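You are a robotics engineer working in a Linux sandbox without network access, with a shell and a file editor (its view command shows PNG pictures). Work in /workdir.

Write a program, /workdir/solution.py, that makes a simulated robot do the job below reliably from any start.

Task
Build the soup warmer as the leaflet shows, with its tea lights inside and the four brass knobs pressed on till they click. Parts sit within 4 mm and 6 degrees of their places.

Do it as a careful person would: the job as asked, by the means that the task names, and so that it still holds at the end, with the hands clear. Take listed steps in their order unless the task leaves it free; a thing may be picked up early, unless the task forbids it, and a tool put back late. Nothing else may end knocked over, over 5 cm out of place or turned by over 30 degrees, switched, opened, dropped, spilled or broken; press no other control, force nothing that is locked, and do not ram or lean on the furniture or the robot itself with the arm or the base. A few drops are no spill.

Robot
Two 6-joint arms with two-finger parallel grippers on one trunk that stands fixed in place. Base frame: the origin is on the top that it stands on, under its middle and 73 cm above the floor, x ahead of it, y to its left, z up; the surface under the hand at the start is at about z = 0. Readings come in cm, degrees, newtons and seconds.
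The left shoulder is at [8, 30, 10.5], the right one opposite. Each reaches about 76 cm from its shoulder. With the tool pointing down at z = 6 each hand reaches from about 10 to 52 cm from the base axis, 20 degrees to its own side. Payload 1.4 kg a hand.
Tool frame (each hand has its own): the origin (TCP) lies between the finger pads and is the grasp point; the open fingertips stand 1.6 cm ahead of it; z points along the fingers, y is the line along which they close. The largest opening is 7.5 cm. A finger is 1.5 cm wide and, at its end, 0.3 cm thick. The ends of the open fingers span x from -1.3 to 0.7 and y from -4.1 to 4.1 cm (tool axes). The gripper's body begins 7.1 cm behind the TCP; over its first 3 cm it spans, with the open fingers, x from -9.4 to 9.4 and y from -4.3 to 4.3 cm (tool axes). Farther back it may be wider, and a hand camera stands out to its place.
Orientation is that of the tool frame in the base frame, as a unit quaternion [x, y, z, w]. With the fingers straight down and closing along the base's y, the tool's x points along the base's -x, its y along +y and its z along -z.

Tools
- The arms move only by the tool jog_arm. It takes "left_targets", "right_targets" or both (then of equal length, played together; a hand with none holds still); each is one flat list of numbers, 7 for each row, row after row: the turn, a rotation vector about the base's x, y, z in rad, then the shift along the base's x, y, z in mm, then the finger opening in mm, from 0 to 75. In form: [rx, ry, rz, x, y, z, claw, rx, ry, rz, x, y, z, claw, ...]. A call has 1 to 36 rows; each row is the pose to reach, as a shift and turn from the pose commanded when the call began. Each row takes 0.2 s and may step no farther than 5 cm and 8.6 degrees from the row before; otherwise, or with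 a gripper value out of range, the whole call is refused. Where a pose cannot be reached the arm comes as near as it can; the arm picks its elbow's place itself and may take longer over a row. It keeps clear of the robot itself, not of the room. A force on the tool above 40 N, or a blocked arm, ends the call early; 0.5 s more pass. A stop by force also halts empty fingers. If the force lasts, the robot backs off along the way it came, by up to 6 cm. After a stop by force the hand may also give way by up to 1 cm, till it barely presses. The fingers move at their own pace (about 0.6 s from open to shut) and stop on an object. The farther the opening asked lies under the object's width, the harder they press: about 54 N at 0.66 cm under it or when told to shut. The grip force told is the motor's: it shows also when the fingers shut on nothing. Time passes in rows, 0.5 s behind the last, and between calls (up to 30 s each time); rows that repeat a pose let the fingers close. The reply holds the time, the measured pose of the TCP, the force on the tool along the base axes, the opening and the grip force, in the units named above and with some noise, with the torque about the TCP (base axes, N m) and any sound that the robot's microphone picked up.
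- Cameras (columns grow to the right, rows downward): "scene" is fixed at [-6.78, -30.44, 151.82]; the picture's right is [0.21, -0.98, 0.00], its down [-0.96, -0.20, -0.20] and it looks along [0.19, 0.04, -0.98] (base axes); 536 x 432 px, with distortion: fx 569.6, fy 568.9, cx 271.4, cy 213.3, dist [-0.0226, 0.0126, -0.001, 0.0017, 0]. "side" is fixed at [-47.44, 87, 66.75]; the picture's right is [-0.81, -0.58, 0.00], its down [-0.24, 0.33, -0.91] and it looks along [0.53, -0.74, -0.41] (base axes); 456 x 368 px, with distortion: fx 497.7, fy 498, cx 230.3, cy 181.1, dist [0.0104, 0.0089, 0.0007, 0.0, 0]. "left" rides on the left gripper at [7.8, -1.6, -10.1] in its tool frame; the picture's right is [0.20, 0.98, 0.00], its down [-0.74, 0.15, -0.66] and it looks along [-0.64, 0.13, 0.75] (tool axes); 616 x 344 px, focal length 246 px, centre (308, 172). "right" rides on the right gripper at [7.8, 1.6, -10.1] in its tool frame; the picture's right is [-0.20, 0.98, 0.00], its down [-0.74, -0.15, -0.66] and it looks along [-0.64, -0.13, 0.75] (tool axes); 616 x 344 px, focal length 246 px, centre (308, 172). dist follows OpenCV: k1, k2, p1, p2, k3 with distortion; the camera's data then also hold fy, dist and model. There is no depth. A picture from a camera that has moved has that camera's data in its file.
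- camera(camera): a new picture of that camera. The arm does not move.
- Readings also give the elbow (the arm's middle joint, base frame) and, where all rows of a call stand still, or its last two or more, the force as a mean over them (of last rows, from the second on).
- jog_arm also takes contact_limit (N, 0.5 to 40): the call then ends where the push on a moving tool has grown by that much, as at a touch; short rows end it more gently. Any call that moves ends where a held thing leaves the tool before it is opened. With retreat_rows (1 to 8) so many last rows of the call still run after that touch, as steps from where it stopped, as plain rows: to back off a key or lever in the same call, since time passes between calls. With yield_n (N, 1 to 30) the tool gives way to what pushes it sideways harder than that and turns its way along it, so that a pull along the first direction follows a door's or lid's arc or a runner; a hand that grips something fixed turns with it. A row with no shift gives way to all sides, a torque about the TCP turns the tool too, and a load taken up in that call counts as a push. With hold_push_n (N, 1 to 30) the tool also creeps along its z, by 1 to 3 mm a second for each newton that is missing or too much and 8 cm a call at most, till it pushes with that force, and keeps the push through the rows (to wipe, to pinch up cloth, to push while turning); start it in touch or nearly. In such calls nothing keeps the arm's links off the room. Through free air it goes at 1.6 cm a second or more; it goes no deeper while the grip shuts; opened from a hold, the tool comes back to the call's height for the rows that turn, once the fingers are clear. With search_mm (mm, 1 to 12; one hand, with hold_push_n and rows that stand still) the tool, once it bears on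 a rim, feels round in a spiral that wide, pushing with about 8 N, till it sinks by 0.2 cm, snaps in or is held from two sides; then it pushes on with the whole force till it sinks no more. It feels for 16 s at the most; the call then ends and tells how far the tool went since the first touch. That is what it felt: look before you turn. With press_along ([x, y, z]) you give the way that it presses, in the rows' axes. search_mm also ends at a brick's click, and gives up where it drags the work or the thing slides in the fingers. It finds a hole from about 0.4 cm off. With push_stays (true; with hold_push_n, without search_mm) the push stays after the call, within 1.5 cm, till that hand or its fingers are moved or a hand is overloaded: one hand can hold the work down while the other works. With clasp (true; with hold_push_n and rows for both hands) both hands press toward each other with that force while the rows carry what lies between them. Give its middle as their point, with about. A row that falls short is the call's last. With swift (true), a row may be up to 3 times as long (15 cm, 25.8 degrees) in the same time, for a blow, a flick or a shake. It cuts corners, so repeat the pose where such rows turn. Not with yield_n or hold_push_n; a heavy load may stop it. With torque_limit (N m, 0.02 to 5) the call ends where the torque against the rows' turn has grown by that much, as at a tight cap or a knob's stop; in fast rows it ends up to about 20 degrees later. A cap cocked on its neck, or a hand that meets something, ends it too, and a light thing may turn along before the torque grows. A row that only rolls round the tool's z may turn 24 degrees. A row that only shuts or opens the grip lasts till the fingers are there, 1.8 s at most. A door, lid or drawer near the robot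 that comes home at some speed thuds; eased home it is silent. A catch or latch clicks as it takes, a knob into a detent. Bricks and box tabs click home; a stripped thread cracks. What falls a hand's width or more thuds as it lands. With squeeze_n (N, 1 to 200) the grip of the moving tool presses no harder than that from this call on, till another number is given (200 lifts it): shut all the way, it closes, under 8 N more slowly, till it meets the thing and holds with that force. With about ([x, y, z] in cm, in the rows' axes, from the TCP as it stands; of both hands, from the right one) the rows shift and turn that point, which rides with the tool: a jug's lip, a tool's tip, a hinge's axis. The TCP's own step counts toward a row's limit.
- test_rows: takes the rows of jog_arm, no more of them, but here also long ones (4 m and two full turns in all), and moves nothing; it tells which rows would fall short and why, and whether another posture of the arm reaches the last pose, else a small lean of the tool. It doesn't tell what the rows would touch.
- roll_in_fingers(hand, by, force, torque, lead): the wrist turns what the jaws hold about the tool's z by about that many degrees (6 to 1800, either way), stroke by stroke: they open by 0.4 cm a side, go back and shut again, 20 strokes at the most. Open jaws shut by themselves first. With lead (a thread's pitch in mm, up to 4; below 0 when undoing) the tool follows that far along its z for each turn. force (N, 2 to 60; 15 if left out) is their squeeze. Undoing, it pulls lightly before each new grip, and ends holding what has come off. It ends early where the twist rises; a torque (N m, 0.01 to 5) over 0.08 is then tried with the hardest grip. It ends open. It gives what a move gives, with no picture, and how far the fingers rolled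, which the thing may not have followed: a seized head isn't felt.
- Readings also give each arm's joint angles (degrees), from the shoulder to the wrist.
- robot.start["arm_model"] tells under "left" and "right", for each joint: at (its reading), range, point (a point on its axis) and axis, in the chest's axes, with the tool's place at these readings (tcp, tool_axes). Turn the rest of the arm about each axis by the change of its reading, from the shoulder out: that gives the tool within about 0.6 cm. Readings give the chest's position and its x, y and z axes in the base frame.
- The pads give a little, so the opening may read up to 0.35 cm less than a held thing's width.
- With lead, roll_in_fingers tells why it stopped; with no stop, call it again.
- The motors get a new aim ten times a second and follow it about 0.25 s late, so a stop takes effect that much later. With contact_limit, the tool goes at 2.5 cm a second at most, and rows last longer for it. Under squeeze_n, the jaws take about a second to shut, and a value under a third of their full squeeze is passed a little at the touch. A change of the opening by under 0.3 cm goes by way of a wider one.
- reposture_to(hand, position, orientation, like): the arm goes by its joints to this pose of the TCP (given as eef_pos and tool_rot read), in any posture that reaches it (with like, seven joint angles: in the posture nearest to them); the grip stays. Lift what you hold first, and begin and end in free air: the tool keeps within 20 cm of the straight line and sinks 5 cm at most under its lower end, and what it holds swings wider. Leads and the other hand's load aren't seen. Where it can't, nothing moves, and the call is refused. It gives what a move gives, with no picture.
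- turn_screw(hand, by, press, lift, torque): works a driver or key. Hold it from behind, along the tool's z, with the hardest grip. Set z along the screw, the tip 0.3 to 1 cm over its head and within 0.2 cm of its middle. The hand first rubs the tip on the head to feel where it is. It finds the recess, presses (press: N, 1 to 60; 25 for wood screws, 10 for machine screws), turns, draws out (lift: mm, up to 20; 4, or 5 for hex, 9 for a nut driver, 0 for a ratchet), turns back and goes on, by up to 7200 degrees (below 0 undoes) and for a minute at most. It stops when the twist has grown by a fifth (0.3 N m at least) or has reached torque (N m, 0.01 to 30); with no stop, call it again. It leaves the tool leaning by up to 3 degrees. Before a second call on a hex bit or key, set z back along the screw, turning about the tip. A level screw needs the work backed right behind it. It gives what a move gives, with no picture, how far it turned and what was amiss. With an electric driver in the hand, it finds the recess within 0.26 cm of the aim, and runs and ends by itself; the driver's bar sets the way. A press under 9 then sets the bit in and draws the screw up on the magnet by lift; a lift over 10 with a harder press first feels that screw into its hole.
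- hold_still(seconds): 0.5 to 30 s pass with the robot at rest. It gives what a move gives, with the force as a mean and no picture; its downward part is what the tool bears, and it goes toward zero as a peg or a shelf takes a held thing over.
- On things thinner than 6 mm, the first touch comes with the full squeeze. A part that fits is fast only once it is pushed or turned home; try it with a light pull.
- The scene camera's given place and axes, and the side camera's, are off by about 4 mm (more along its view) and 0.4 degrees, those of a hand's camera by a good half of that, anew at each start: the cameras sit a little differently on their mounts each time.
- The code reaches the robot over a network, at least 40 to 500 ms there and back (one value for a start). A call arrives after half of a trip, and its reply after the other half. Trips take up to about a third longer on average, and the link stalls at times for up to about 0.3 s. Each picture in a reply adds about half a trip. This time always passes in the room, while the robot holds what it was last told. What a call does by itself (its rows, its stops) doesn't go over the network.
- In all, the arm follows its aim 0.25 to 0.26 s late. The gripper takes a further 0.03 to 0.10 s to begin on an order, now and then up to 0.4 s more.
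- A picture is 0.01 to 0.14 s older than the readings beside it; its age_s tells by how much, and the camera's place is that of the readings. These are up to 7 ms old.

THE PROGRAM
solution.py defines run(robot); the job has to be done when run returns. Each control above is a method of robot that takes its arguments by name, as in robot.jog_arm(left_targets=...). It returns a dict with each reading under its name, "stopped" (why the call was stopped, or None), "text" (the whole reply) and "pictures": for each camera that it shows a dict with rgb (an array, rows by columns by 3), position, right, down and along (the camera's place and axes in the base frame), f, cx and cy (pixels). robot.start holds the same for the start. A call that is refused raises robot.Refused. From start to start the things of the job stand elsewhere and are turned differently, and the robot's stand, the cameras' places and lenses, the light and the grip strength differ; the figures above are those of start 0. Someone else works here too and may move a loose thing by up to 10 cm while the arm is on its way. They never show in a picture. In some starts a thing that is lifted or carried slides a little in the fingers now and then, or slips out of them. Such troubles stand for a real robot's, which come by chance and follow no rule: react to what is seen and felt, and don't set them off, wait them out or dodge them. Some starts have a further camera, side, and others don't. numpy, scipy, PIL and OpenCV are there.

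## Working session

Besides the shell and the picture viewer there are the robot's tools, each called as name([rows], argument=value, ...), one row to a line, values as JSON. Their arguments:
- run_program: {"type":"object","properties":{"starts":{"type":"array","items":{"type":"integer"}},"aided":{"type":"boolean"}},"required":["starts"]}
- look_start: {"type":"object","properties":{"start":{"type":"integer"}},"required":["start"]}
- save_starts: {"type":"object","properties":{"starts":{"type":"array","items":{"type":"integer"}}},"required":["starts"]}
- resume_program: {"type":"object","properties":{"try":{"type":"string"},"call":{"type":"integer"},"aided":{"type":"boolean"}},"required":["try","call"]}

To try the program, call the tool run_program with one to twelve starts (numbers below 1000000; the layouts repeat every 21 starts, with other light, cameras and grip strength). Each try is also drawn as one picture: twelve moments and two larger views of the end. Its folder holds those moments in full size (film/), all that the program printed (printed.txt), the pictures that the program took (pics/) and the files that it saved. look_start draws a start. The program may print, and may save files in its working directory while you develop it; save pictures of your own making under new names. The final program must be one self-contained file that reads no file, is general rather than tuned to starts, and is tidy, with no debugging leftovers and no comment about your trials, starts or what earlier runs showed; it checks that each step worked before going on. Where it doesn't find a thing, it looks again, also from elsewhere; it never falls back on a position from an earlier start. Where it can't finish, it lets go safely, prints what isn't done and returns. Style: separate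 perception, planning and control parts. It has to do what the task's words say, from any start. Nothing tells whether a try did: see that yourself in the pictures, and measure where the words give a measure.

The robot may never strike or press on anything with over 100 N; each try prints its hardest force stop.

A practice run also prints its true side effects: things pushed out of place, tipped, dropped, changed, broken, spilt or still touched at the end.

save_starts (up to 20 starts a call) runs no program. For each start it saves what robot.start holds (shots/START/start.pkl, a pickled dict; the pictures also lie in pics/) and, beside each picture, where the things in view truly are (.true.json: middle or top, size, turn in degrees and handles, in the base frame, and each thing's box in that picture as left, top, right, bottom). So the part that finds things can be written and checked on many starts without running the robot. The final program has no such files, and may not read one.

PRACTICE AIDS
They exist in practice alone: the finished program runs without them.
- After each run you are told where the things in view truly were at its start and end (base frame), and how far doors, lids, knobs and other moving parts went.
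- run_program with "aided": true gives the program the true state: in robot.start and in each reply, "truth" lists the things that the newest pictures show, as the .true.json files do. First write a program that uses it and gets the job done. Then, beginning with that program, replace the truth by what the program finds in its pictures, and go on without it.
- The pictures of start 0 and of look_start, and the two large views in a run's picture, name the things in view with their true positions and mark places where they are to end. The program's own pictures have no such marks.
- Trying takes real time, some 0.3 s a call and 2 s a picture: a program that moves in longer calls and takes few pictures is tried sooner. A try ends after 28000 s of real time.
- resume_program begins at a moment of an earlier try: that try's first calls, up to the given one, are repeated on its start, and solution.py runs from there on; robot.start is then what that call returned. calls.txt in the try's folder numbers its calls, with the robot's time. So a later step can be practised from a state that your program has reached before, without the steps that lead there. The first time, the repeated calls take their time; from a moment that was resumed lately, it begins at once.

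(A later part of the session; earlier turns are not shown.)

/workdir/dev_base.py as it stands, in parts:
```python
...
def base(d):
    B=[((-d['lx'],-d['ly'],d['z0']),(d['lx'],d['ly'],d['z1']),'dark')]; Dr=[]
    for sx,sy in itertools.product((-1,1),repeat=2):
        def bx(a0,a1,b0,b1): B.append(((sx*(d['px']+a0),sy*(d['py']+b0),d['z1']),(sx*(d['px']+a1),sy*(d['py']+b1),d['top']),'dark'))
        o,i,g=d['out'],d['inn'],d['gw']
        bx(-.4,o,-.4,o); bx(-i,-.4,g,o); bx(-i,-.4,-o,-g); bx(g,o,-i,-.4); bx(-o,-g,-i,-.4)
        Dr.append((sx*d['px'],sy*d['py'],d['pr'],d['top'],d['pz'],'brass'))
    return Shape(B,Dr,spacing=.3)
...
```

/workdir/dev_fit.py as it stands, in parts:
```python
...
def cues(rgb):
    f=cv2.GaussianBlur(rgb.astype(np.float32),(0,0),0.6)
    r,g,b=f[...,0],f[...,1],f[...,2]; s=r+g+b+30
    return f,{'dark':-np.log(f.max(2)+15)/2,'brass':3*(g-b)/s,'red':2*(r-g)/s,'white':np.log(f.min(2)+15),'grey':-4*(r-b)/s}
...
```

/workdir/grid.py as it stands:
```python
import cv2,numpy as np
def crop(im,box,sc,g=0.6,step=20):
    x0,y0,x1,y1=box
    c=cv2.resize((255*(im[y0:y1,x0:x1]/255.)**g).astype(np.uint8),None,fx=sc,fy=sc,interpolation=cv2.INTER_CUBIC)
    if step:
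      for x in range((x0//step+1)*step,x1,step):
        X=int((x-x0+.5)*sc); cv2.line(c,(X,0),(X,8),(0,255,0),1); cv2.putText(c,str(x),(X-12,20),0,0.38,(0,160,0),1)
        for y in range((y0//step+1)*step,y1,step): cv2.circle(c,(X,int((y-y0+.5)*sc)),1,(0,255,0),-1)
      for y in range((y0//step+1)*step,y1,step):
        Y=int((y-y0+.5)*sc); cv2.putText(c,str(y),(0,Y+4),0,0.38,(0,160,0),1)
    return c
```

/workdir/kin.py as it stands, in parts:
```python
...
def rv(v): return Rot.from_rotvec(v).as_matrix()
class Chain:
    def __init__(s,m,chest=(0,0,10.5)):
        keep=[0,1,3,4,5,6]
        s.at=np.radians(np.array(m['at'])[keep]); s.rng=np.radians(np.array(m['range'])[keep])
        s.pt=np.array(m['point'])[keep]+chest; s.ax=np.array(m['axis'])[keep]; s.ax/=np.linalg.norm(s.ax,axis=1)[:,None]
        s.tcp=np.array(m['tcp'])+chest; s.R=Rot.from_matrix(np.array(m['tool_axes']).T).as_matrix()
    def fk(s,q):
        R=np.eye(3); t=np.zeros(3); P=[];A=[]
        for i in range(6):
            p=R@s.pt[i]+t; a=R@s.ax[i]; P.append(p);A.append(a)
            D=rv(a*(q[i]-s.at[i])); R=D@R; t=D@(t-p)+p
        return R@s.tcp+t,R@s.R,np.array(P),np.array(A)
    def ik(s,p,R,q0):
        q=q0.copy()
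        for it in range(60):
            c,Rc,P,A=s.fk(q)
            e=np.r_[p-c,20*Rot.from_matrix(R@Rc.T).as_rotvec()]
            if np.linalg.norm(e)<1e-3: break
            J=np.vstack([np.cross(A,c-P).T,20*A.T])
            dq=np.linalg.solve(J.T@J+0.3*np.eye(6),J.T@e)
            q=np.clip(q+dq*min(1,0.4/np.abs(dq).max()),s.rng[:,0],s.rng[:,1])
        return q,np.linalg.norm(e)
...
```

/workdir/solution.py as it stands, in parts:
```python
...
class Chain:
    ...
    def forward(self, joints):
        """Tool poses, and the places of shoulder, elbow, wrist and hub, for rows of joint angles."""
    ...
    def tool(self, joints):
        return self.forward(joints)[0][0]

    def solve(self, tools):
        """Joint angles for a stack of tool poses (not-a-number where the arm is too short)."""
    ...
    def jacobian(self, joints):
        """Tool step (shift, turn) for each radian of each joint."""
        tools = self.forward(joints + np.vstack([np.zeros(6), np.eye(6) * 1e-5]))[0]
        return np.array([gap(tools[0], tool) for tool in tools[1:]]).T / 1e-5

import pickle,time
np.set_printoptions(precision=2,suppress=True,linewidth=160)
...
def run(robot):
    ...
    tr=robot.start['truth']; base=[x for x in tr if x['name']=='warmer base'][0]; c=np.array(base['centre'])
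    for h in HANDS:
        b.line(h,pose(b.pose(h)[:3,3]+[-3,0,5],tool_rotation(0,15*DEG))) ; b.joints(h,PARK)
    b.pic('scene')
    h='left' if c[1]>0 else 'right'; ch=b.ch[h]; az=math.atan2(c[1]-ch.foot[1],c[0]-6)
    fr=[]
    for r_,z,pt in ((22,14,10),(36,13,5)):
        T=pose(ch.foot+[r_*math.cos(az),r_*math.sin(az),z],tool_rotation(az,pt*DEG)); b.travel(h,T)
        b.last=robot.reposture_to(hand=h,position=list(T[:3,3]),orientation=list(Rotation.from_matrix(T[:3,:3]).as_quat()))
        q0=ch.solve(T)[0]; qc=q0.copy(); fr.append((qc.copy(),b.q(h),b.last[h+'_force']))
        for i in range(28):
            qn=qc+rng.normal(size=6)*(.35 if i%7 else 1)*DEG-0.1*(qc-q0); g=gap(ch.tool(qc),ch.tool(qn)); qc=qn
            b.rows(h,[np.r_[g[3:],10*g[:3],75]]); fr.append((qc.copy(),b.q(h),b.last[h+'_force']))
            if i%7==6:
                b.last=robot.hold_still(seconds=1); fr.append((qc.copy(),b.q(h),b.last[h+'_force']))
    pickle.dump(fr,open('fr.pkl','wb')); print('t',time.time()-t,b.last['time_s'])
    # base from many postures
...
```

```bash
cd /workdir && mkdir -p old && mv dev_*.py kin.py old/ && cat > src/10_geometry.py <<'E'
"""Builds the soup warmer: cups, tea lights, tiles, grate and knobs, in the leaflet's order."""

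import itertools
import math
from collections import namedtuple
from dataclasses import dataclass

import cv2
import numpy as np
from scipy.spatial.transform import Rotation

# =====================================================================================
# GEOMETRY: poses are 4 x 4 matrices, lengths are cm, angles are radians
# =====================================================================================

DEG = math.pi / 180
UP = np.array([0.0, 0.0, 1.0])
HANDS = ("left", "right")
CORNERS = list(itertools.product((-1, 1), repeat=2))


def turn(vector):
    """Rotation matrix of a rotation vector."""
    return cv2.Rodrigues(np.asarray(vector, float))[0]


def turn_vector(rotation):
    """Rotation vector of a rotation matrix."""
    r = rotation
    axis = np.array([r[2, 1] - r[1, 2], r[0, 2] - r[2, 0], r[1, 0] - r[0, 1]]) / 2
    sine, cosine = math.sqrt(axis @ axis), (r[0, 0] + r[1, 1] + r[2, 2] - 1) / 2
    if cosine < -0.99:
        return Rotation.from_matrix(r).as_rotvec()
    return axis * (math.atan2(sine, cosine) / sine) if sine > 1e-9 else axis


def pose(place=(0, 0, 0), rotation=None, yaw=None):
    out = np.eye(4)
    out[:3, 3] = place
    if rotation is not None:
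        out[:3, :3] = rotation
    if yaw is not None:
        out[:3, :3] = turn([0, 0, yaw]) @ out[:3, :3]
    return out


def inverse(frame):
    return pose(-frame[:3, :3].T @ frame[:3, 3], frame[:3, :3].T)


def carry(frame, points):
    """Points given in a frame, expressed in that frame's parent."""
    return np.asarray(points) @ frame[:3, :3].T + frame[:3, 3]


def nudged(frame, step):
    """The frame shifted by step[:3] and turned by step[3:] about its origin, in its parent's axes."""
    return pose(frame[:3, 3] + step[:3], turn(step[3:]) @ frame[:3, :3])


def shifted(frame, shift):
    return pose(frame[:3, 3] + shift, frame[:3, :3])


def gap(start, end):
    """The step for which nudged(start, step) is end."""
    return np.r_[end[:3, 3] - start[:3, 3], turn_vector(end[:3, :3] @ start[:3, :3].T)]


def norm(vector):
    return float(np.linalg.norm(vector))


def apart(one, other):
    """Distance between two frames as seen from above."""
    return norm(one[:2, 3] - other[:2, 3])


def unit(vectors):
    vectors = np.asarray(vectors, float)
    return vectors / np.maximum(np.linalg.norm(vectors, axis=-1, keepdims=True), 1e-9)


def wrap(angle, period=2 * math.pi):
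    return (angle + period / 2) % period - period / 2


def yaw_of(frame):
    return math.atan2(frame[1, 0], frame[0, 0])


def angle_between(a, b):
    return math.acos(max(-1.0, min(1.0, float(np.dot(a, b)))))


def tilt_of(frame):
    """Angle between a frame's z and the vertical."""
    return angle_between(frame[:3, 2], UP)


def pointed(frame, axis):
    """The frame turned about its origin, by the shortest way, until its z lies along axis."""
    pivot = np.cross(frame[:3, 2], axis)
    pivot = unit(pivot) if norm(pivot) > 1e-6 else frame[:3, 0]
    return nudged(frame, np.r_[0, 0, 0, pivot * angle_between(frame[:3, 2], axis)])


def axis_turns(axis, angles):
    """A stack of rotations about the x (0), y (1) or z (2) axis."""
    a, b = (axis + 1) % 3, (axis + 2) % 3
    out = np.zeros((len(angles), 3, 3))
    out[:, axis, axis] = 1
    out[:, a, a] = out[:, b, b] = np.cos(angles)
    out[:, b, a], out[:, a, b] = np.sin(angles), -np.sin(angles)
    return out


def tool_rotation(heading, pitch):
    """Fingers down, camera looking along heading, fingertips swung that way by pitch."""
    return turn([0, 0, heading]) @ turn([0, -pitch, 0]) @ np.diag([-1.0, 1.0, -1.0])


def circle(count):
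    """Unit vectors evenly spread round the z axis."""
    angles = np.arange(count) * 2 * math.pi / count
    return np.c_[np.cos(angles), np.sin(angles), np.zeros(count)]


E
cat > src/20_shapes.py <<'E'
class Shape:
    """A rigid thing made of boxes (low, high, look) and upright drums (x, y, radius, low, high, look).

    A look names the colour cue by which a solid stands out from what lies behind it.
    Rims (x, y, radius, z, side, look) are circles drawn on a face that points up (side 1) or down.
    """

    def __init__(self, boxes=(), drums=(), rims=(), spacing=0.3):
        boxes = [(np.minimum(a, b), np.maximum(a, b), look) for a, b, look in boxes]
        self.drums, self.rims, self.spacing = list(drums), list(rims), spacing
        self.lows, self.highs = (np.array([box[i] for box in boxes], float).reshape(-1, 3) for i in (0, 1))
        self.looks = np.array([solid[-1] for solid in boxes + self.drums])
        parts = [edge for box in boxes for edge in self._box_edges(*box)]
        for x, y, radius, low, high, look in self.drums:
            parts += [self._circle(x, y, radius, z, side, look) for z, side in ((low, -1), (high, 1))]
        self.creases = [np.concatenate(column) for column in zip(*parts)]
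        self.low, self.high = self.creases[0].min(0), self.creases[0].max(0)
        self.radius = np.linalg.norm(self.creases[0], axis=1).max()

    def _box_edges(self, low, high, look):
        for along, a, b in ((0, 1, 2), (1, 2, 0), (2, 0, 1)):
            count = max(2, round((high[along] - low[along]) / self.spacing))
            for side_a, side_b in CORNERS:
                points, tangents, face_a, face_b = np.zeros((4, count, 3))
                points[:, along], tangents[:, along] = np.linspace(low[along], high[along], 2 * count + 1)[1::2], 1
                points[:, a], face_a[:, a] = (high if side_a > 0 else low)[a], side_a
                points[:, b], face_b[:, b] = (high if side_b > 0 else low)[b], side_b
                yield points, tangents, face_a, face_b, np.full(count, look, "U8")

    def _circle(self, x, y, radius, z, side, look):
        radial = circle(max(16, round(2 * math.pi * radius / self.spacing)))
        return (radial * radius + (x, y, z), np.cross(UP, radial), radial, np.tile(side * UP, (len(radial), 1)),
                np.full(len(radial), look, "U8"))

    def distance(self, points):
        """Distance of points from the surface, below zero inside."""
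        least = np.full(len(points), np.inf)
        outside = [np.maximum(low - points, points - high) for low, high in zip(self.lows, self.highs)]
        for x, y, radius, low, high, _ in self.drums:
            outside.append(np.c_[np.hypot(points[:, 0] - x, points[:, 1] - y) - radius,
                                 np.maximum(low - points[:, 2], points[:, 2] - high)])
        for beyond in outside:
            worst, beyond = beyond.max(1), np.maximum(beyond, 0)
            least = np.minimum(least, np.where(worst < 0, worst, np.sqrt(np.einsum("ij,ij->i", beyond, beyond))))
        return least

    def spans(self, eye, rays):
        """For each ray and solid, where along the ray it enters and leaves (enters > leaves on a miss)."""
        rays = np.where(np.abs(rays) < 1e-9, 1e-9, rays)
        enters, leaves = -np.inf, np.inf
        for i in range(3):
            a, b = ((ends[:, i] - eye[i]) / rays[:, i:i + 1] for ends in (self.lows, self.highs))
            enters, leaves = np.maximum(enters, np.minimum(a, b)), np.minimum(leaves, np.maximum(a, b))
        enters, leaves, flat = [enters], [leaves], (rays[:, :2] ** 2).sum(1)
        for x, y, radius, low, high, _ in self.drums:
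            offset = np.array([x, y]) - eye[:2]
            middle = rays[:, :2] @ offset / flat
            square = middle ** 2 - (offset @ offset - radius ** 2) / flat
            half = np.where(square > 0, np.sqrt(np.abs(square)), -1e9)
            a, b = (low - eye[2]) / rays[:, 2], (high - eye[2]) / rays[:, 2]
            enters.append(np.maximum(middle - half, np.minimum(a, b))[:, None])
            leaves.append(np.minimum(middle + half, np.maximum(a, b))[:, None])
        return np.hstack(enters), np.hstack(leaves)

    def hides(self, eye, points, slack=0.08):
        """Which points cannot be seen from eye because of this shape."""
        rays = points - eye
        enters, leaves = self.spans(eye, rays)
        limit = 1 - slack / np.linalg.norm(rays, axis=1, keepdims=True)
        return ((enters < leaves) & (leaves > 0) & (enters < limit)).any(1)

    def silhouette(self, eye, pixel_angle):
        points, tangents, face_a, face_b, looks = self.creases
        keep = (((eye - points) * face_a).sum(1) > 0) != (((eye - points) * face_b).sum(1) > 0)
        parts = [(points[keep], tangents[keep], (face_a + face_b)[keep], looks[keep])]
        for x, y, radius, low, high, look in self.drums:
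            distance = math.hypot(eye[0] - x, eye[1] - y)
            for side in (-1, 1) if distance > 1.5 * radius else ():
                angle = math.atan2(eye[1] - y, eye[0] - x) + side * math.acos(radius / distance)
                radial = np.array([math.cos(angle), math.sin(angle), 0])
                heights = np.linspace(low, high, max(7, round((high - low) / self.spacing)))[1:-1, None]
                parts.append((radial * radius + (x, y, 0) + heights * UP, np.tile(UP, (len(heights), 1)),
                              np.tile(radial, (len(heights), 1)), np.full(len(heights), look, "U8")))
        points, tangents, outward, looks = (np.concatenate(column) for column in zip(*parts))
        across = unit(np.cross(tangents, points - eye))
        across *= np.sign((across * outward).sum(1, keepdims=True))
        beside = points + across * 2 * pixel_angle * np.linalg.norm(points - eye, axis=1, keepdims=True)
        enters, leaves = self.spans(eye, beside - eye)
        alike = (looks[:, None] == self.looks[None]) | (enters < 0.98)
        keep = ~((enters < leaves) & (leaves > 0) & alike).any(1) & (looks != "")
        keep[keep] = ~self.hides(eye, points[keep])
        return points[keep], tangents[keep], across[keep], looks[keep]

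    def outline(self, eye, pixel_angle):
        """Points on the edges seen from eye, with their tangents, outward directions and looks."""
        parts = [self.silhouette(eye, pixel_angle)]
        for x, y, radius, z, side, look in self.rims:
            if (eye[2] - z) * side > 0.2 * norm(eye - (x, y, z)):
                points, tangents, radial, _, looks = self._circle(x, y, radius, z, side, look)
                parts.append((points, tangents, radial, looks))
        return [np.concatenate(column) for column in zip(*parts)]


class Lathe(Shape):
    """A convex thing turned about its z axis, given as rings (radius, z)."""

    def __init__(self, rings, look, rims=(), spacing=0.15):
        radii, heights = np.transpose(rings)
        super().__init__(drums=[(0, 0, radii.max(), heights.min(), heights.max(), look)],
                         rims=[(0, 0, *rim) for rim in rims], spacing=spacing)
        self.skin = np.vstack([circle(72) * radius + z * UP for radius, z in rings])

    def silhouette(self, eye, pixel_angle):
        seen = carry(inverse(pointed(pose(eye), unit(-eye))), self.skin)
        flat = seen[:, :2] / seen[:, 2:]
        hull = cv2.convexHull((flat * 1000).astype(np.float32), returnPoints=False)[:, 0]
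        hull = np.r_[hull, hull[0]]
        run = np.r_[0, np.cumsum(np.linalg.norm(np.diff(flat[hull], axis=0), axis=1))]
        count = round(run[-1] * norm(eye) / self.spacing) if self.looks[0] else 0
        marks = np.arange(count) * run[-1] / max(count, 1)
        points = np.transpose([np.interp(marks, run, column) for column in self.skin[hull].T])
        tangents = unit(np.diff(self.skin[hull], axis=0))[np.searchsorted(run, marks, "right") - 1]
        return points, tangents, unit(points), np.full(count, self.looks[0], "U8")


def block(half, centre=(0, 0, 0), look=""):
    return np.subtract(centre, half), np.add(centre, half), look


E
cat > src/25_parts.py <<'E'
# =====================================================================================
# THE KIT AND ITS SURROUNDINGS: a part's frame lies at its middle, the base's on the table
# =====================================================================================

PIN_X, PIN_Y = 10.0, 5.5
PLATE_TOP, POST_TOP, PIN_TOP, BOARD_TOP = 1.62, 7.8, 9.6, 0.9


def base_shape(grooved):
    boxes = [((-11.43, -6.93, 0.77 if grooved else 0), (11.43, 6.93, 1.66), "dark")]
    walls = [(-.4, .86, -.4, .86), (-.86, -.4, .35, .86), (-.86, -.4, -.86, -.35), (.35, .86, -.86, -.4),
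             (-.86, -.35, -.86, -.4)] if grooved else [(-.86, .86, -.86, .86)]
    for (sx, sy), (x0, x1, y0, y1) in itertools.product(CORNERS, walls):
        boxes.append(((sx * (PIN_X + x0), sy * (PIN_Y + y0), 1.66), (sx * (PIN_X + x1), sy * (PIN_Y + y1), POST_TOP), "dark"))
    return Shape(boxes, [(sx * PIN_X, sy * PIN_Y, 0.39, POST_TOP, 9.51, "brass") for sx, sy in CORNERS])


def grate_shape():
    boxes = [block((1.3, 1.3, 0.3), (sx * PIN_X, sy * PIN_Y, 0), "iron") for sx, sy in CORNERS]
    boxes += [block((8.7, 0.6, 0.3), (0, y, 0), "iron") for y in (-PIN_Y, PIN_Y)]
    boxes += [block((0.6, 4.2, 0.3), (x, 0, 0), "iron") for x in (-PIN_X, PIN_X)]
    boxes += [block((0.55, 4.9, 0.3), (x, 0, 0), "iron") for x in (-6, -2, 2, 6)]
    return Shape(boxes, rims=[(sx * PIN_X, sy * PIN_Y, 0.5, 0.3, 1, "any") for sx, sy in CORNERS])


BASE, BASE_HULL, GRATE = base_shape(True), base_shape(False), grate_shape()
CUP = Lathe([(2.4, -0.85), (2.4, 0.85)], "", [(2.4, 0.85, 1, "red"), (2.05, 0.85, 1, "dark")])
LIGHT = Lathe([(1.9, -0.75), (1.9, 0.75)], "", [(1.9, 0.75, 1, "white")])
KNOB = Lathe([(1.0, -0.9), (1.08, 0.35), (0.8, 0.9)], "brass", [(0.45, -0.9, -1, "dark"), (1.0, -0.9, -1, "any"), (0.8, 0.9, 1, "any")], 0.12)
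LONG_TILE, SHORT_TILE = (Shape([block((half, 0.25, 2.8), look="white")], spacing=0.2) for half in (9.5, 5.0))


E
cat > src/30_views.py <<'E'
# =====================================================================================
# PERCEPTION: pictures, and shapes fitted to the edges in them
# =====================================================================================

CUES = {
    "dark": lambda r, g, b: -np.log(np.maximum(np.maximum(r, g), b) + 15) / 2,
    "bright": lambda r, g, b: np.log(np.minimum(np.minimum(r, g), b) + 15),
    "grey": lambda r, g, b: 4 * (b - r) / (r + g + b + 30),
    "wood": lambda r, g, b: 2 * (r - b) / (r + g + b + 30),
    "brass": lambda r, g, b: 3 * (g - b) / (r + g + b + 30),
    "red": lambda r, g, b: 2 * (r - g) / (r + g + b + 30),
}
LOOKS = {"white": ("bright", "grey"), "iron": ("grey", "bright", "dark"), "any": ("dark", "bright")}

Fit = namedtuple("Fit", "frame support count doubt information")


def sample(image, pixels):
    pixels = pixels.astype(np.float32)
    return cv2.remap(image, pixels[..., 0], pixels[..., 1], cv2.INTER_CUBIC, borderMode=cv2.BORDER_REPLICATE)


def camera_pose(picture):
    axes = np.transpose([picture["right"], picture["down"], picture["along"]])
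    return pose(picture["position"], Rotation.from_matrix(axes).as_matrix())


class View:
    """A picture, the pose it was taken from, and a mask of the pixels that the robot covers."""

    def __init__(self, picture):
        self.colours = cv2.GaussianBlur(picture["rgb"].astype(np.float32), (0, 0), 0.6)
        self.frame = camera_pose(picture)
        self.focal = np.array([picture["f"], picture.get("fy", picture["f"])])
        self.centre = np.array([picture["cx"], picture["cy"]])
        self.distortion = picture.get("dist")
        self.covered = np.zeros(self.colours.shape[:2], np.uint8)
        self.cues = {}

    @property
    def eye(self):
        return self.frame[:3, 3]

    def cue(self, name):
        if name not in self.cues:
            self.cues[name] = CUES[name](*cv2.split(self.colours))
        return self.cues[name]

    def project(self, points):
        """Pixels of points; those behind the camera land far outside the picture."""
        local = (points - self.eye) @ self.frame[:3, :3]
        flat = np.where(local[..., 2:] > 1, local[..., :2] / np.maximum(local[..., 2:], 1), 9.0)
        if self.distortion is not None:
            k1, k2, p1, p2, k3 = self.distortion
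            x, y = flat[..., 0], flat[..., 1]
            r = np.minimum(x * x + y * y, 1.0)
            flat = flat * (1 + r * (k1 + r * (k2 + r * k3)))[..., None] + np.stack(
                [2 * p1 * x * y + p2 * (r + 2 * x * x), p1 * (r + 2 * y * y) + 2 * p2 * x * y], -1)
        return flat * self.focal + self.centre

    def cover(self, points, border):
        """Mask the convex hull of some points."""
        hull = cv2.convexHull(np.round(self.project(points)).astype(np.int32))
        cv2.fillConvexPoly(self.covered, hull, 1)
        cv2.polylines(self.covered, [hull], True, 1, 2 * border)

    def sees(self, points, hiders=()):
        """Which points are in the picture, and behind neither the robot nor a hider (shape, frame)."""
        pixels = np.round(self.project(points)).astype(int)
        seen = ((pixels > 3) & (pixels < np.array(self.covered.shape[::-1]) - 4)).all(1)
        seen[seen] = self.covered[pixels[seen, 1], pixels[seen, 0]] == 0
        for shape, frame in hiders:
            rays, middle = unit(points - self.eye), frame[:3, 3] - self.eye
            near = seen & (middle @ middle - (rays @ middle) ** 2 < shape.radius ** 2)
            if near.any():
                seen[near] = ~shape.hides(carry(inverse(frame), self.eye), carry(inverse(frame), points[near]))
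        return seen

    def edges(self, shape, frame, reach, hiders):
        """Seeks the shape's edges within reach pixels of where the frame puts them.

        Gives for each edge point its pixels of travel per step of the frame, how far off
        the edge was found, and whether it was found at all.
        """
        points, tangents, outward, looks = shape.outline(carry(inverse(frame), self.eye), 1 / self.focal[0])
        points = carry(frame, points)
        keep = self.sees(points, hiders)
        if not keep.any():
            return np.zeros((0, 6)), np.zeros(0), np.zeros(0, bool)
        points, looks, pixels = points[keep], looks[keep], self.project(points[keep])
        travel = (self.project(points[:, None] + np.eye(3) * 1e-3) - pixels[:, None]) * 1e3
        along, out = (np.einsum("ni,nij->nj", way[keep] @ frame[:3, :3].T, travel) for way in (tangents, outward))
        normals = unit(along[:, ::-1] * (-1, 1))
        normals *= np.sign((normals * out).sum(1, keepdims=True))
        steps = np.arange(-reach - 2, reach + 2.1, 0.5)
        lines = pixels[:, None] + steps[:, None] * normals[:, None]
        colours = sample(self.colours, lines)
        sharpness = np.linalg.norm(colours[:, 5:-3] - colours[:, 3:-5], axis=2)
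        contrast = np.zeros_like(sharpness)
        for look in set(looks):
            chosen = looks == look
            values = [sample(self.cue(name), lines[chosen]) for name in LOOKS.get(look, [look])]
            contrast[chosen] = np.max([value[:, 1:-7] - value[:, 7:-1] for value in values], axis=0)
        before, here, after = sharpness[:, :-2], sharpness[:, 1:-1], sharpness[:, 2:]
        merit = np.clip(contrast[:, 1:-1] / 0.25, 0, 1) * np.sqrt(here) * (here >= before) * (here >= after)
        merit *= 1 - 0.4 * (steps[5:-5] / reach) ** 2
        best = np.arange(len(merit)), merit.argmax(1)
        bend = before[best] - 2 * here[best] + after[best] - 1e-6
        offsets = steps[5:-5][best[1]] + 0.5 * np.clip((before[best] - after[best]) / (2 * bend), -0.5, 0.5)
        pull = np.einsum("nij,nj->ni", travel, normals)
        found = (contrast[:, 1:-1][best] > 0.1) & (merit[best] > 1)
        return np.c_[pull, np.cross(points - frame[:3, 3], pull)], offsets, found


def fit(shape, guess, views, spread, reach, hiders=()):
    """The shape's pose that best suits the views.

    Spread says how far off the guess may be along and about its own axes (cm and degrees).
    """
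    prior = np.kron(np.eye(2), guess[:3, :3].T) / (np.array(spread) * (1, 1, 1, DEG, DEG, DEG))[:, None]
    frame = guess
    for reach in [r for r in (30, 20, 12, 8, 5, 3, 2, 2) if r <= reach]:
        slopes, offsets, found = map(np.concatenate, zip(*(view.edges(shape, frame, reach, hiders) for view in views)))
        drift, step = prior @ gap(guess, frame), np.zeros(6)
        for scale in np.geomspace(reach, max(0.4, reach / 5), 6):
            weighted = slopes.T * found / (1 + ((offsets - slopes @ step) / scale) ** 2)
            information = weighted @ slopes
            step = np.linalg.solve(information + prior.T @ prior, weighted @ offsets - prior.T @ drift)
        frame = nudged(frame, step)
    support = np.sum(found / (1 + ((offsets - slopes @ step) / 0.7) ** 4)) / max(len(found), 1)
    doubt = math.sqrt(np.trace(np.linalg.inv(information + prior.T @ prior)[:3, :3]))
    return Fit(frame, support, len(found), doubt, information)


E
cat > src/50_kinematics.py <<'E'
# =====================================================================================
# THE ROBOT'S BUILD: kinematics, the hand's shape and the correction of the readings
# =====================================================================================

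MOUNTS = {"left": pose([7.81, -1.62, -9.98], turn(np.radians([-34.39, -27.98, 74.65]))),
          "right": pose([7.81, 1.62, -10.14], turn(np.radians([-29.5, -36.28, 96.78])))}
FINGER_TIP = np.array([(0.95, 0, 1.3), (0.5, 0, 1.6), (-0.4, 0, 1.45), (-1.7, 0, -0.45), (-3.0, 0, -2.2), (1.2, 0, -1.9),
                       (0.95, 0.25, 1.3), (0.5, 0.25, 1.6), (-0.4, 0.25, 1.45), (-3.0, 0.75, -2.2), (1.2, 0.7, -1.9)])
FINGER_ROOT = np.array([(-3.0, 0, -2.2), (1.2, 0, -1.9), (-3.0, 0.75, -2.2), (1.2, 0.7, -1.9), (1.0, 2.45, -5.3),
                        (-4.5, 2.4, -5.3), (1.0, 2.45, -7.0), (1.0, 0, -7.0), (-9.0, 0, -6.6), (-9.0, 2.4, -6.6)])


def hand_view(picture, hand, opening):
    """A view from a hand's camera with the fingers and the gripper's body masked."""
    view = View(picture)
    told, view.frame = view.frame, MOUNTS[hand]
    for side, part in itertools.product((-1, 1), (FINGER_TIP, FINGER_ROOT)):
        view.cover((part + (0, opening / 2, 0)) * (1, side, 1), 5)
    view.cover(np.array([(x, y * 6.0, z) for x in (1.2, -9) for y in (-1, 1) for z in (-6.3, -7.5)]), 5)
    view.frame = told
    return view


E
python3 - <<'E'
t=open('/workdir/solution.py').read()
a=t.index('class Chain:'); b=t.index('import pickle,time')
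open('/workdir/src/50_kinematics.py','a').write(t[a:b].rstrip()+'\n\n\n')
E
cat >> src/50_kinematics.py <<'E'
class Calibration:
    """Where the hand truly is for given readings, learnt from its camera's sightings of the base."""

    PRIOR = np.r_[np.zeros(20), -0.5 * DEG]
    SPREAD = np.r_[np.array([1, 1, 1.5, 2.5, 1.5, 2]) * DEG, [0.1 * DEG] * 2, [0.4 * DEG] * 2, [0.2] * 3, [0.4 * DEG] * 3,
                   [0.3, 0.3, 0.15], [0.4 * DEG] * 2]
    JITTER = np.diag(np.r_[[0.04] * 3, [0.1 * DEG] * 3] ** 2)

    def __init__(self, chain, mount):
        self.chain, self.mount, self.values = chain, mount, self.PRIOR.copy()
        self.sightings = []

    def loads(self, joints):
        """Gravity's torque (N m) on the second to fifth joint."""
        tools, places = self.chain.forward(joints)
        axes = self.chain.jacobian(joints)[3:].T
        (shoulder, elbow, wrist, hub), hand = places[0], carry(tools[0], [-4, 0, -11])
        weights = [((shoulder + elbow) / 2, 14), ((elbow + wrist) / 2, 10), (hub, 4.5), (hand, 10)]
        return np.array([sum(np.cross(place - places[0, i], -UP * weight) for place, weight in weights[i:]) @ axes[i + 1]
                         for i in range(4)]) / 100

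    def _true(self, joints, loads, values):
        bent = joints + values[:6] + np.r_[0, values[6:10] * loads, 0]
        stand = pose(self.chain.foot + values[16:19], turn(np.r_[values[19:], 0])) @ pose(-self.chain.foot)
        return stand @ self.chain.tool(bent)

    def true_tool(self, joints):
        return self._true(joints, self.loads(joints), self.values)

    def true_mount(self, values=None):
        values = self.values if values is None else values
        return nudged(self.mount, values[10:16])

    def read_tool(self, tool):
        """What the readings must say for the hand to be truly at this pose."""
        read = tool
        for _ in range(3):
            joints = self.chain.solve(read)[0]
            if np.isfinite(joints).all():
                read = nudged(read, gap(self.true_tool(joints), tool))
        return read

    def add(self, joints, camera, found):
        """Keeps a fit of the base that was made with the camera taken to be at that pose."""
        scatter = np.linalg.inv(found.information + np.eye(6) * 1e-3) * 4 + self.JITTER
        self.sightings.append((joints, self.loads(joints), inverse(camera) @ found.frame,
                               np.linalg.cholesky(np.linalg.inv(scatter)).T))

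    def misfits(self, values, base):
        mount = self.true_mount(values)
        return np.ravel([weight @ gap(base, self._true(joints, loads, values) @ mount @ seen)
                         for joints, loads, seen, weight in self.sightings])


def calibrate(calibrations, base):
    """Fits the arms' corrections and the base's place on the table to all sightings; gives that place."""
    size = len(Calibration.PRIOR)
    spread = np.r_[np.tile(Calibration.SPREAD, len(calibrations)), 1.0, 1.0, 5 * DEG]
    prior = np.r_[np.tile(Calibration.PRIOR, len(calibrations)), base[:2, 3], yaw_of(base)]
    values = np.r_[np.concatenate([each.values for each in calibrations]), prior[-3:]]

    def misfits(trial):
        place = pose((*trial[-3:-1], 0), yaw=trial[-1])
        return np.concatenate([each.misfits(trial[i * size:(i + 1) * size], place) for i, each in enumerate(calibrations)])

    for _ in range(3):
        errors = misfits(values)
        slopes = np.transpose([misfits(values + step * 0.01) - errors for step in np.diag(spread)]) / 0.01
        step, drift = np.zeros(len(values)), (values - prior) / spread
        for scale in (100, 10, 4, 3):
            weighted = slopes.T / (1 + ((errors + slopes @ step) / scale) ** 2)
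            step = -np.linalg.solve(weighted @ slopes + np.eye(len(values)), weighted @ errors + drift)
        values = values + step * spread
    for i, each in enumerate(calibrations):
        each.values = values[i * size:(i + 1) * size]
    return pose((*values[-3:-1], 0), yaw=values[-1])


E
cat > dev.py <<'E'
import glob,pickle,time,sys,json
for f in sorted(glob.glob('/workdir/src/*.py')): exec(compile(open(f).read(),f,'exec'))
from grid import crop
np.set_printoptions(precision=2,suppress=True,linewidth=170)
def draw(view,items,box=None,sc=2,g=.7,hiders=()):
    h,w=view.covered.shape; box=box or (0,0,w,h); pad=200
    im=view.colours[:,:,::-1].clip(0,255).astype(np.uint8).copy()
    cs,_=cv2.findContours(view.covered,cv2.RETR_LIST,cv2.CHAIN_APPROX_NONE); cv2.drawContours(im,cs,-1,(255,120,0),1)
    im=cv2.copyMakeBorder(im,pad,pad,pad,pad,0); b=[int(x)+pad for x in box]
    c=crop(im,b,sc,g,0)
    for shape,frame in items:
        P=carry(frame,shape.outline(carry(inverse(frame),view.eye),1/view.focal[0])[0])
        if len(P):
          for u,v in view.project(P[view.sees(P,hiders)]): cv2.circle(c,(int((u-int(box[0])+.5)*sc),int((v-int(box[1])+.5)*sc)),1 if sc>2.5 else 0,(0,255,0),-1)
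    return c
def around(view,p,r):
    u=np.clip(view.project(np.array(p)[None])[0],0,view.covered.shape[::-1]).astype(int); return (u[0]-r,u[1]-r,u[0]+r,u[1]+r)
def sheet(ims,cols,out='v/a.png'):
    H=max(i.shape[0] for i in ims);W=max(i.shape[1] for i in ims); M=np.zeros(((len(ims)+cols-1)//cols*H,cols*W,3),np.uint8)
    for k,i in enumerate(ims): M[k//cols*H:k//cols*H+i.shape[0],k%cols*W:k%cols*W+i.shape[1]]=i
    cv2.imwrite(out,M)
def label(im,t): cv2.putText(im,t,(2,12),0,.42,(255,0,0)); return im
E
cat > t_cal.py <<'E'
exec(open('dev.py').read())
out={}
for s in (1,8,7,4):
    st,L=pickle.load(open(f'runs/007_start{s}/log.pkl','rb')); b=[x for x in st['truth'] if x['name']=='warmer base'][0]; T=pose(b['centre'][:2]+[0],yaw=b['yaw']*DEG)
    ch={h:Chain(st['arm_model'][h],np.array([0,0,10.5])) for h in HANDS}; D=[]
    t=time.time()
    for l in L:
        if l.get('tag')!='base': continue
        h=list(l['pictures'])[0]; v=hand_view(l['pictures'][h],h,7.5); F=fit(BASE,T,[v],(3,3,3,10,10,10),30)
        D.append((ch[h].solve(v.frame@inverse(MOUNTS[h]))[0],v.frame,F,v))
    print(s,h,time.time()-t,np.array([d[2].support for d in D]))
    for sel in (D[1::4],D):
        c=Calibration(ch[h],MOUNTS[h])
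        for d in sel: c.add(*d[:3])
        t=time.time(); B=calibrate([c],T); e=np.array([gap(B,c.true_tool(q)@c.true_mount()@inverse(C)@F.frame) for q,C,F,v in D])
        x=c.values; print('  ',len(sel),round(time.time()-t,1),'mm',np.sqrt((e[:,:3]**2).mean(0))*10,'deg',np.sqrt((e[:,3:]**2).mean(0))/DEG,'B',gap(T,B)[:2],'dq',x[:6]/DEG,'fl',x[6:10]/DEG,'m',x[10:13],x[13:16]/DEG,'ft',x[16:19],x[19:]/DEG)
    out[s]=(h,c.values)
pickle.dump(out,open('v/cal2.pkl','wb'))
sheet([draw(d[3],[(BASE,d[2].frame)],sc=1.4) for d in D[:4]],2)
E
python3 t_cal.py
```

```text
1 left 2.131974458694458 [0.94 0.95 0.93 0.91 0.95 0.93 0.93 0.9  0.94 0.91 0.88 0.87 0.88 0.91 0.93 0.85 0.86 0.95]
   5 0.1 mm [0.67 0.58 0.32] deg [0.16 0.1  0.1 ] B [-0.23 -0.3 ] dq [-0.2   0.28 -0.29  0.94 -0.36  2.28] fl [-0.    0.01  0.17  0.04] m [ 0.04  0.03 -0.03] [-0.1  -0.02 -0.12] ft [ 0.02  0.03 -0.  ] [ 0.23 -0.39]
   18 0.3 mm [0.31 0.52 0.23] deg [0.13 0.09 0.1 ] B [-0.44 -0.21] dq [-0.17 -0.1  -0.03  0.78 -0.38  2.16] fl [0.05 0.05 0.33 0.44] m [ 0.08  0.08 -0.12] [-0.11 -0.07 -0.16] ft [ 0.04  0.02 -0.  ] [ 0.11 -0.55]
8 right 2.1324729919433594 [0.86 0.9  0.85 0.83 0.85 0.85 0.92 0.91 0.82 0.85 0.91 0.91 0.89 0.89 0.91 0.93 0.93 0.94]
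   5 0.2 mm [1.09 1.44 0.65] deg [0.13 0.13 0.13] B [-0.25 -0.01] dq [-0.1   0.12  0.71 -0.04  0.54 -0.77] fl [ 0.02  0.02 -0.13  0.29] m [ 0.14  0.04 -0.22] [ 0.    0.06 -0.05] ft [0.02 0.   0.01] [ 0.04 -0.49]
   18 0.5 mm [0.57 0.54 0.31] deg [0.09 0.08 0.12] B [-0.62 -0.25] dq [-0.14 -0.86  1.08  0.29  0.27 -1.01] fl [0.08 0.01 0.36 0.59] m [ 0.2   0.04 -0.25] [ 0.   -0.1  -0.05] ft [ 0.06  0.02 -0.15] [-0.09 -0.65]
7 right 1.6659777164459229 [0.89 0.93 0.89 0.9  0.91 0.86 0.88 0.95 0.9  0.9  0.86 0.91 0.91 0.94 0.94 0.88 0.95 0.97]
   5 0.1 mm [0.63 0.82 0.48] deg [0.19 0.13 0.12] B [-0.2  0.2] dq [-0.15 -0.12  0.19 -0.09 -0.11  2.29] fl [0.04 0.03 0.33 0.22] m [ 0.34  0.25 -0.08] [ 0.08 -0.06 -0.08] ft [ 0.02 -0.02 -0.06] [-0.16 -0.68]
   18 0.3 mm [0.43 0.39 0.42] deg [0.13 0.1  0.12] B [-0.3   0.15] dq [-0.19 -0.32  0.31 -0.3  -0.24  2.08] fl [0.07 0.06 0.57 0.54] m [ 0.34  0.26 -0.22] [ 0.09 -0.05 -0.1 ] ft [ 0.03 -0.01 -0.15] [-0.1  -0.75]
4 right 2.343520402908325 [0.9  0.82 0.82 0.89 0.95 0.96 0.84 0.85 0.85 0.87 0.86 0.96 0.92 0.91 0.95 0.95 0.96 0.96]
   5 0.2 mm [1.32 0.9  0.42] deg [0.15 0.19 0.15] B [-1.7 -0. ] dq [-0.56  0.02  0.99  4.08 -0.45 -0.57] fl [ 0.04  0.03  0.17 -0.01] m [-0.02  0.05  0.08] [-0.01 -0.05 -0.07] ft [ 0.15  0.   -0.07] [-0.25 -0.66]
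   18 0.6 mm [0.8  0.53 0.43] deg [0.08 0.13 0.16] B [-1.99 -0.16] dq [-0.58 -0.51  0.8   4.42 -0.48 -0.99] fl [0.09 0.06 0.53 0.53] m [ 0.1  -0.01 -0.04] [-0.06 -0.22 -0.02] ft [ 0.18  0.01 -0.26] [-0.39 -0.63]
```

View /workdir/v/a.png

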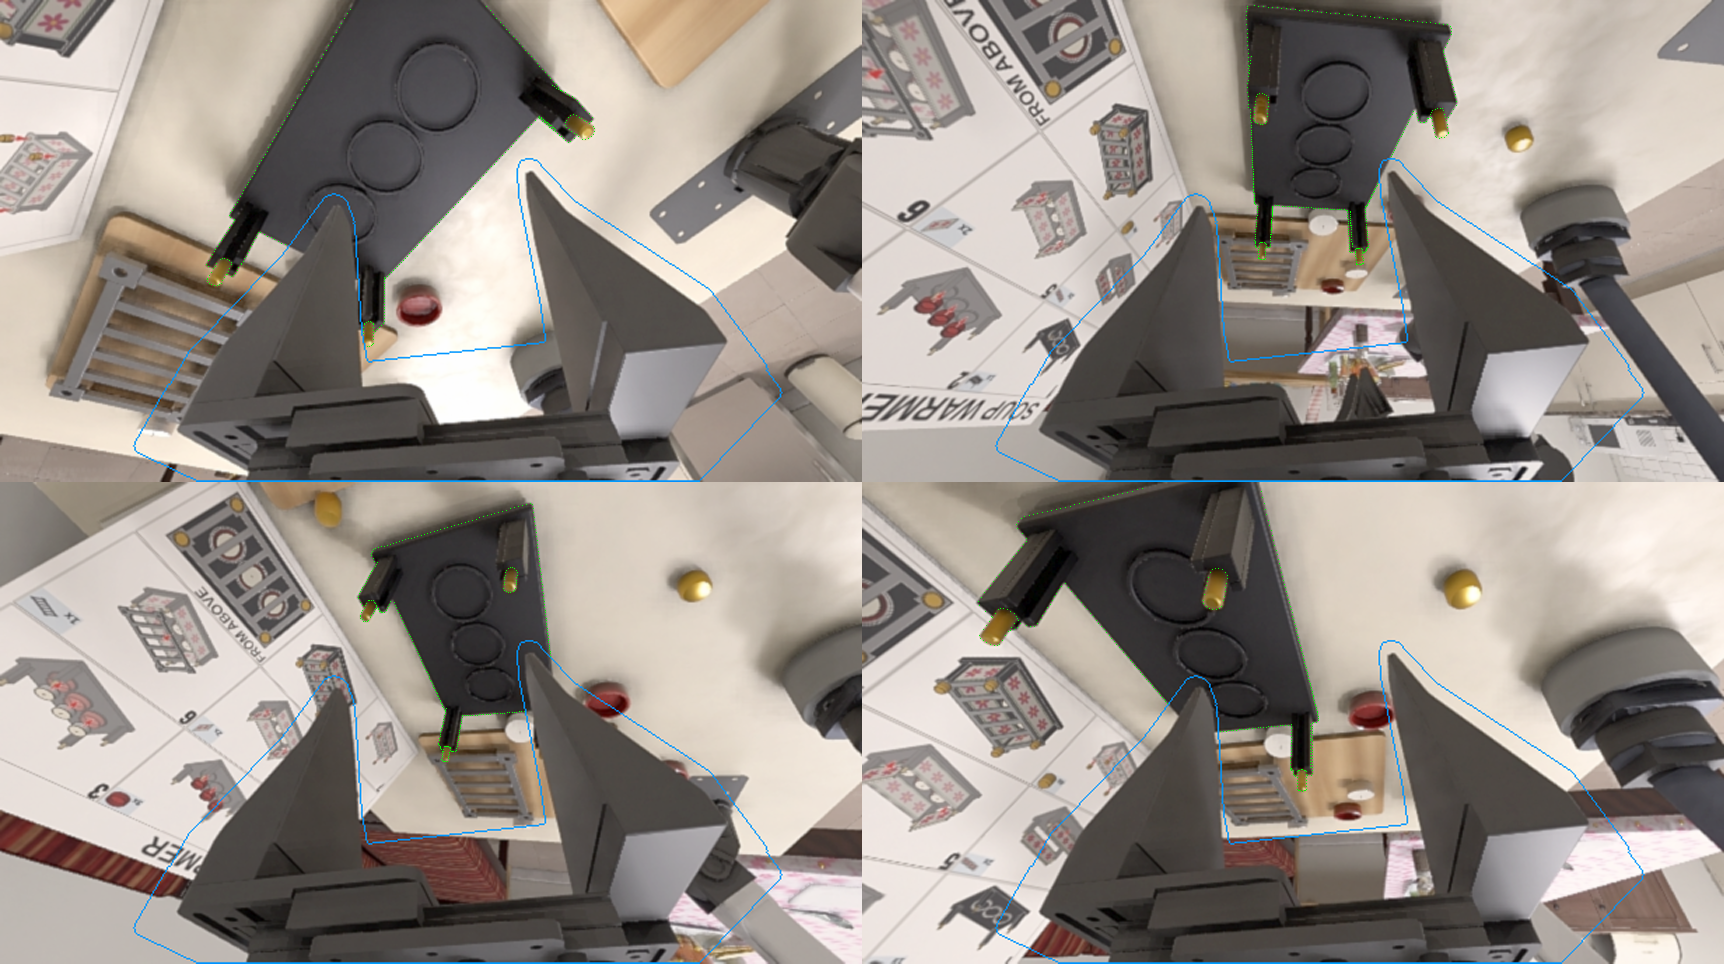

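```bash
cd /workdir && python3 - <<'E'
import re
t=open('src/50_kinematics.py').read()
t=t.replace("PRIOR = np.r_[np.zeros(20), -0.5 * DEG]","PRIOR = np.r_[np.zeros(6), np.array([0.07, 0.05, 0.45, 0.5]) * DEG, np.zeros(10), -0.6 * DEG]")
t=t.replace("[0.1 * DEG] * 2, [0.4 * DEG] * 2, [0.2] * 3, [0.4 * DEG] * 3,","[0.05 * DEG] * 2, [0.2 * DEG] * 2, [0.2] * 3, [0.3 * DEG] * 3,")
open('src/50_kinematics.py','w').write(t)
import pickle
st,L=pickle.load(open('runs/007_start4/log.pkl','rb'))
for l in [st]+L[::6]: print([x['centre'] for x in l.get('truth',[]) if x['name']=='warmer base'])
E
python3 t_cal.py | cut -c1-250
cat > t_round.py <<'E'
exec(open('dev.py').read())
cal=pickle.load(open('v/cal2.pkl','rb')); G=[]
for s in (1,8,7,4):
    st,L=pickle.load(open(f'runs/007_start{s}/log.pkl','rb')); h0,vals=cal[s]
    c=Calibration(Chain(st['arm_model'][h0],np.array([0,0,10.5])),MOUNTS[h0]); c.values=vals; R={}
    for l in L:
        x=l.get('tag')
        if not isinstance(x,dict) or h0 not in l['pictures']: continue
        v=hand_view(l['pictures'][h0],h0,7.5); v.frame=c.true_tool(c.chain.solve(v.frame@inverse(MOUNTS[h0]))[0])@c.true_mount()
        R.setdefault(tuple(x['centre']),(x,[]))[1].append(v)
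    G+=[(s,x,V) for x,V in R.values()]
pickle.dump(G,open('v/round.pkl','wb'))
ims=[]
for s,x,V in G:
    S=KNOB if 'knob' in x['name'] else LIGHT; best=[]
    p=np.array(x['centre'],float); p[0]-=2 if s==4 else .4
    for az in range(0,360,45):
        T=pointed(pose(p),turn([0,0,az*DEG])@turn([0,x['tilt']*DEG,0])@UP); F=fit(S,T,V,(1,1,.5,20,20,1),12); best.append(F)
    F=max(best,key=lambda f:f.support); print(s,x['name'],x['centre'],x['tilt'],x['yaw'],'->',F.frame[:3,3],round(tilt_of(F.frame)/DEG),np.array([b.support for b in best]),F.count,round(F.doubt,3))
    ims+=[draw(v,[(S,F.frame)],around(v,F.frame[:3,3],28 if S is KNOB else 42),6 if S is KNOB else 4,1) for v in V[:2]]
sheet(ims,5)
E
python3 t_round.py
```

```text
[[33.0, -10.0, 4.8]]
[[33.0, -10.0, 4.8]]
[[33.0, -10.0, 4.8]]
[[33.0, -10.0, 4.8]]
[[33.0, -10.0, 4.8]]
[[33.0, -10.0, 4.8]]
[[33.0, -10.0, 4.8]]
[[33.0, -10.0, 4.8]]
1 left 2.024601936340332 [0.94 0.95 0.93 0.91 0.95 0.93 0.93 0.9  0.94 0.91 0.88 0.87 0.88 0.91 0.93 0.85 0.86 0.95]
   5 0.2 mm [0.56 0.55 0.31] deg [0.14 0.1  0.11] B [-0.33 -0.28] dq [-0.21 -0.02 -0.39  1.   -0.38  2.23] fl [0.05 0.05 0.37 0.52] m [0.04 0.05 0.02] [-0.08 -0.03 -0.08] ft [ 0.03  0.02 -0.  ] [ 0.19 -0.51]
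   18 0.5 mm [0.29 0.52 0.22] deg [0.12 0.09 0.1 ] B [-0.46 -0.2 ] dq [-0.17 -0.13 -0.01  0.75 -0.38  2.22] fl [0.06 0.06 0.4  0.61] m [ 0.07  0.09 -0.09] [-0.11 -0.06 -0.1 ] ft [0.04 0.02 0.03] [ 0.1  -0.62]
8 right 2.221536159515381 [0.86 0.9  0.85 0.83 0.85 0.85 0.92 0.91 0.82 0.85 0.91 0.91 0.89 0.89 0.91 0.93 0.93 0.94]
   5 0.2 mm [0.96 1.08 0.44] deg [0.1  0.07 0.13] B [-0.41 -0.05] dq [-0.16 -0.19  0.62 -0.05  0.36 -0.99] fl [0.06 0.05 0.35 0.57] m [ 0.16  0.04 -0.15] [-0.    0.03 -0.03] ft [0.04 0.   0.01] [ 0.03 -0.67]
   18 0.5 mm [0.58 0.55 0.29] deg [0.08 0.07 0.12] B [-0.62 -0.25] dq [-0.14 -0.87  0.89  0.31  0.27 -1.04] fl [0.08 0.04 0.41 0.67] m [ 0.2   0.04 -0.22] [-0.   -0.09 -0.03] ft [ 0.06  0.02 -0.14] [-0.07 -0.67]
7 right 2.027156114578247 [0.89 0.93 0.89 0.9  0.91 0.86 0.88 0.95 0.9  0.9  0.86 0.91 0.91 0.94 0.94 0.88 0.95 0.97]
   5 0.2 mm [0.59 0.7  0.46] deg [0.17 0.14 0.12] B [-0.24  0.16] dq [-0.15 -0.22  0.18 -0.14 -0.09  2.17] fl [0.07 0.05 0.48 0.55] m [ 0.34  0.25 -0.07] [ 0.04 -0.03 -0.05] ft [ 0.02 -0.01 -0.03] [-0.08 -0.73]
   18 0.5 mm [0.43 0.38 0.42] deg [0.12 0.11 0.12] B [-0.31  0.14] dq [-0.19 -0.32  0.29 -0.28 -0.24  2.05] fl [0.07 0.07 0.59 0.63] m [ 0.34  0.26 -0.2 ] [ 0.08 -0.05 -0.06] ft [ 0.03 -0.01 -0.14] [-0.09 -0.79]
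4 right 2.0678389072418213 [0.9  0.82 0.82 0.89 0.95 0.96 0.84 0.85 0.85 0.87 0.86 0.96 0.92 0.91 0.95 0.95 0.96 0.96]
   5 0.2 mm [1.28 0.79 0.48] deg [0.14 0.19 0.15] B [-1.76 -0.03] dq [-0.58 -0.09  0.91  4.06 -0.49 -0.58] fl [0.08 0.05 0.39 0.48] m [-0.03  0.06  0.15] [ 0.   -0.03 -0.04] ft [ 0.16  0.   -0.03] [-0.18 -0.81]
   18 0.4 mm [0.8  0.53 0.43] deg [0.07 0.13 0.15] B [-2.   -0.17] dq [-0.58 -0.5   0.77  4.42 -0.48 -1.  ] fl [0.09 0.06 0.56 0.62] m [ 0.1  -0.01 -0.03] [-0.06 -0.22 -0.01] ft [ 0.18  0.01 -0.25] [-0.37 -0.67]
1 brass corner knob [44.1, 6.5, 0.9] 180 -151.0 -> [43.55  6.29  0.93] 163 [0.53 0.53 0.53 0.53 0.53 0.53 0.53 0.53] 140 0.218
8 brass corner knob [43.1, -34.4, 1.3] 32 131.0 -> [ 42.31 -34.69   1.41] 45 [0.38 0.39 0.27 0.34 0.29 0.37 0.32 0.41] 333 0.046
8 brass corner knob [14.2, -24.6, 1.8] 0 -140.0 -> [ 13.49 -24.7    1.81] 5 [0.2 0.2 0.2 0.2 0.2 0.2 0.2 0.2] 512 0.075
8 brass corner knob [20.0, -52.9, 0.9] 180 -24.0 -> [ 19.23 -53.     1.09] 178 [0.57 0.57 0.57 0.57 0.57 0.57 0.57 0.57] 690 0.021
8 brass corner knob [8.8, -43.3, 1.1] 87 -93.0 -> [  8.2  -43.19   1.38] 92 [0.73 0.31 0.5  0.55 0.59 0.52 0.39 0.73] 307 0.06
7 brass corner knob [34.2, -26.5, 1.1] 90 -175.0 -> [ 33.85 -26.12   1.1 ] 85 [0.36 0.25 0.6  0.46 0.4  0.33 0.54 0.51] 292 0.042
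4 brass corner knob [15.1, -53.4, 0.9] 180 -102.0 -> [ 12.88 -53.41   1.16] 176 [0.64 0.64 0.64 0.64 0.64 0.64 0.64 0.64] 689 0.022
4 brass corner knob [32.3, -55.5, 1.3] 33 118.0 -> [ 30.18 -55.48   1.29] 70 [0.49 0.49 0.32 0.31 0.38 0.48 0.48 0.47] 334 0.047
4 brass corner knob [42.0, -25.5, 1.3] 32 -54.0 -> [ 39.77 -25.82   1.13] 56 [0.39 0.37 0.44 0.46 0.39 0.51 0.39 0.37] 418 0.037
```

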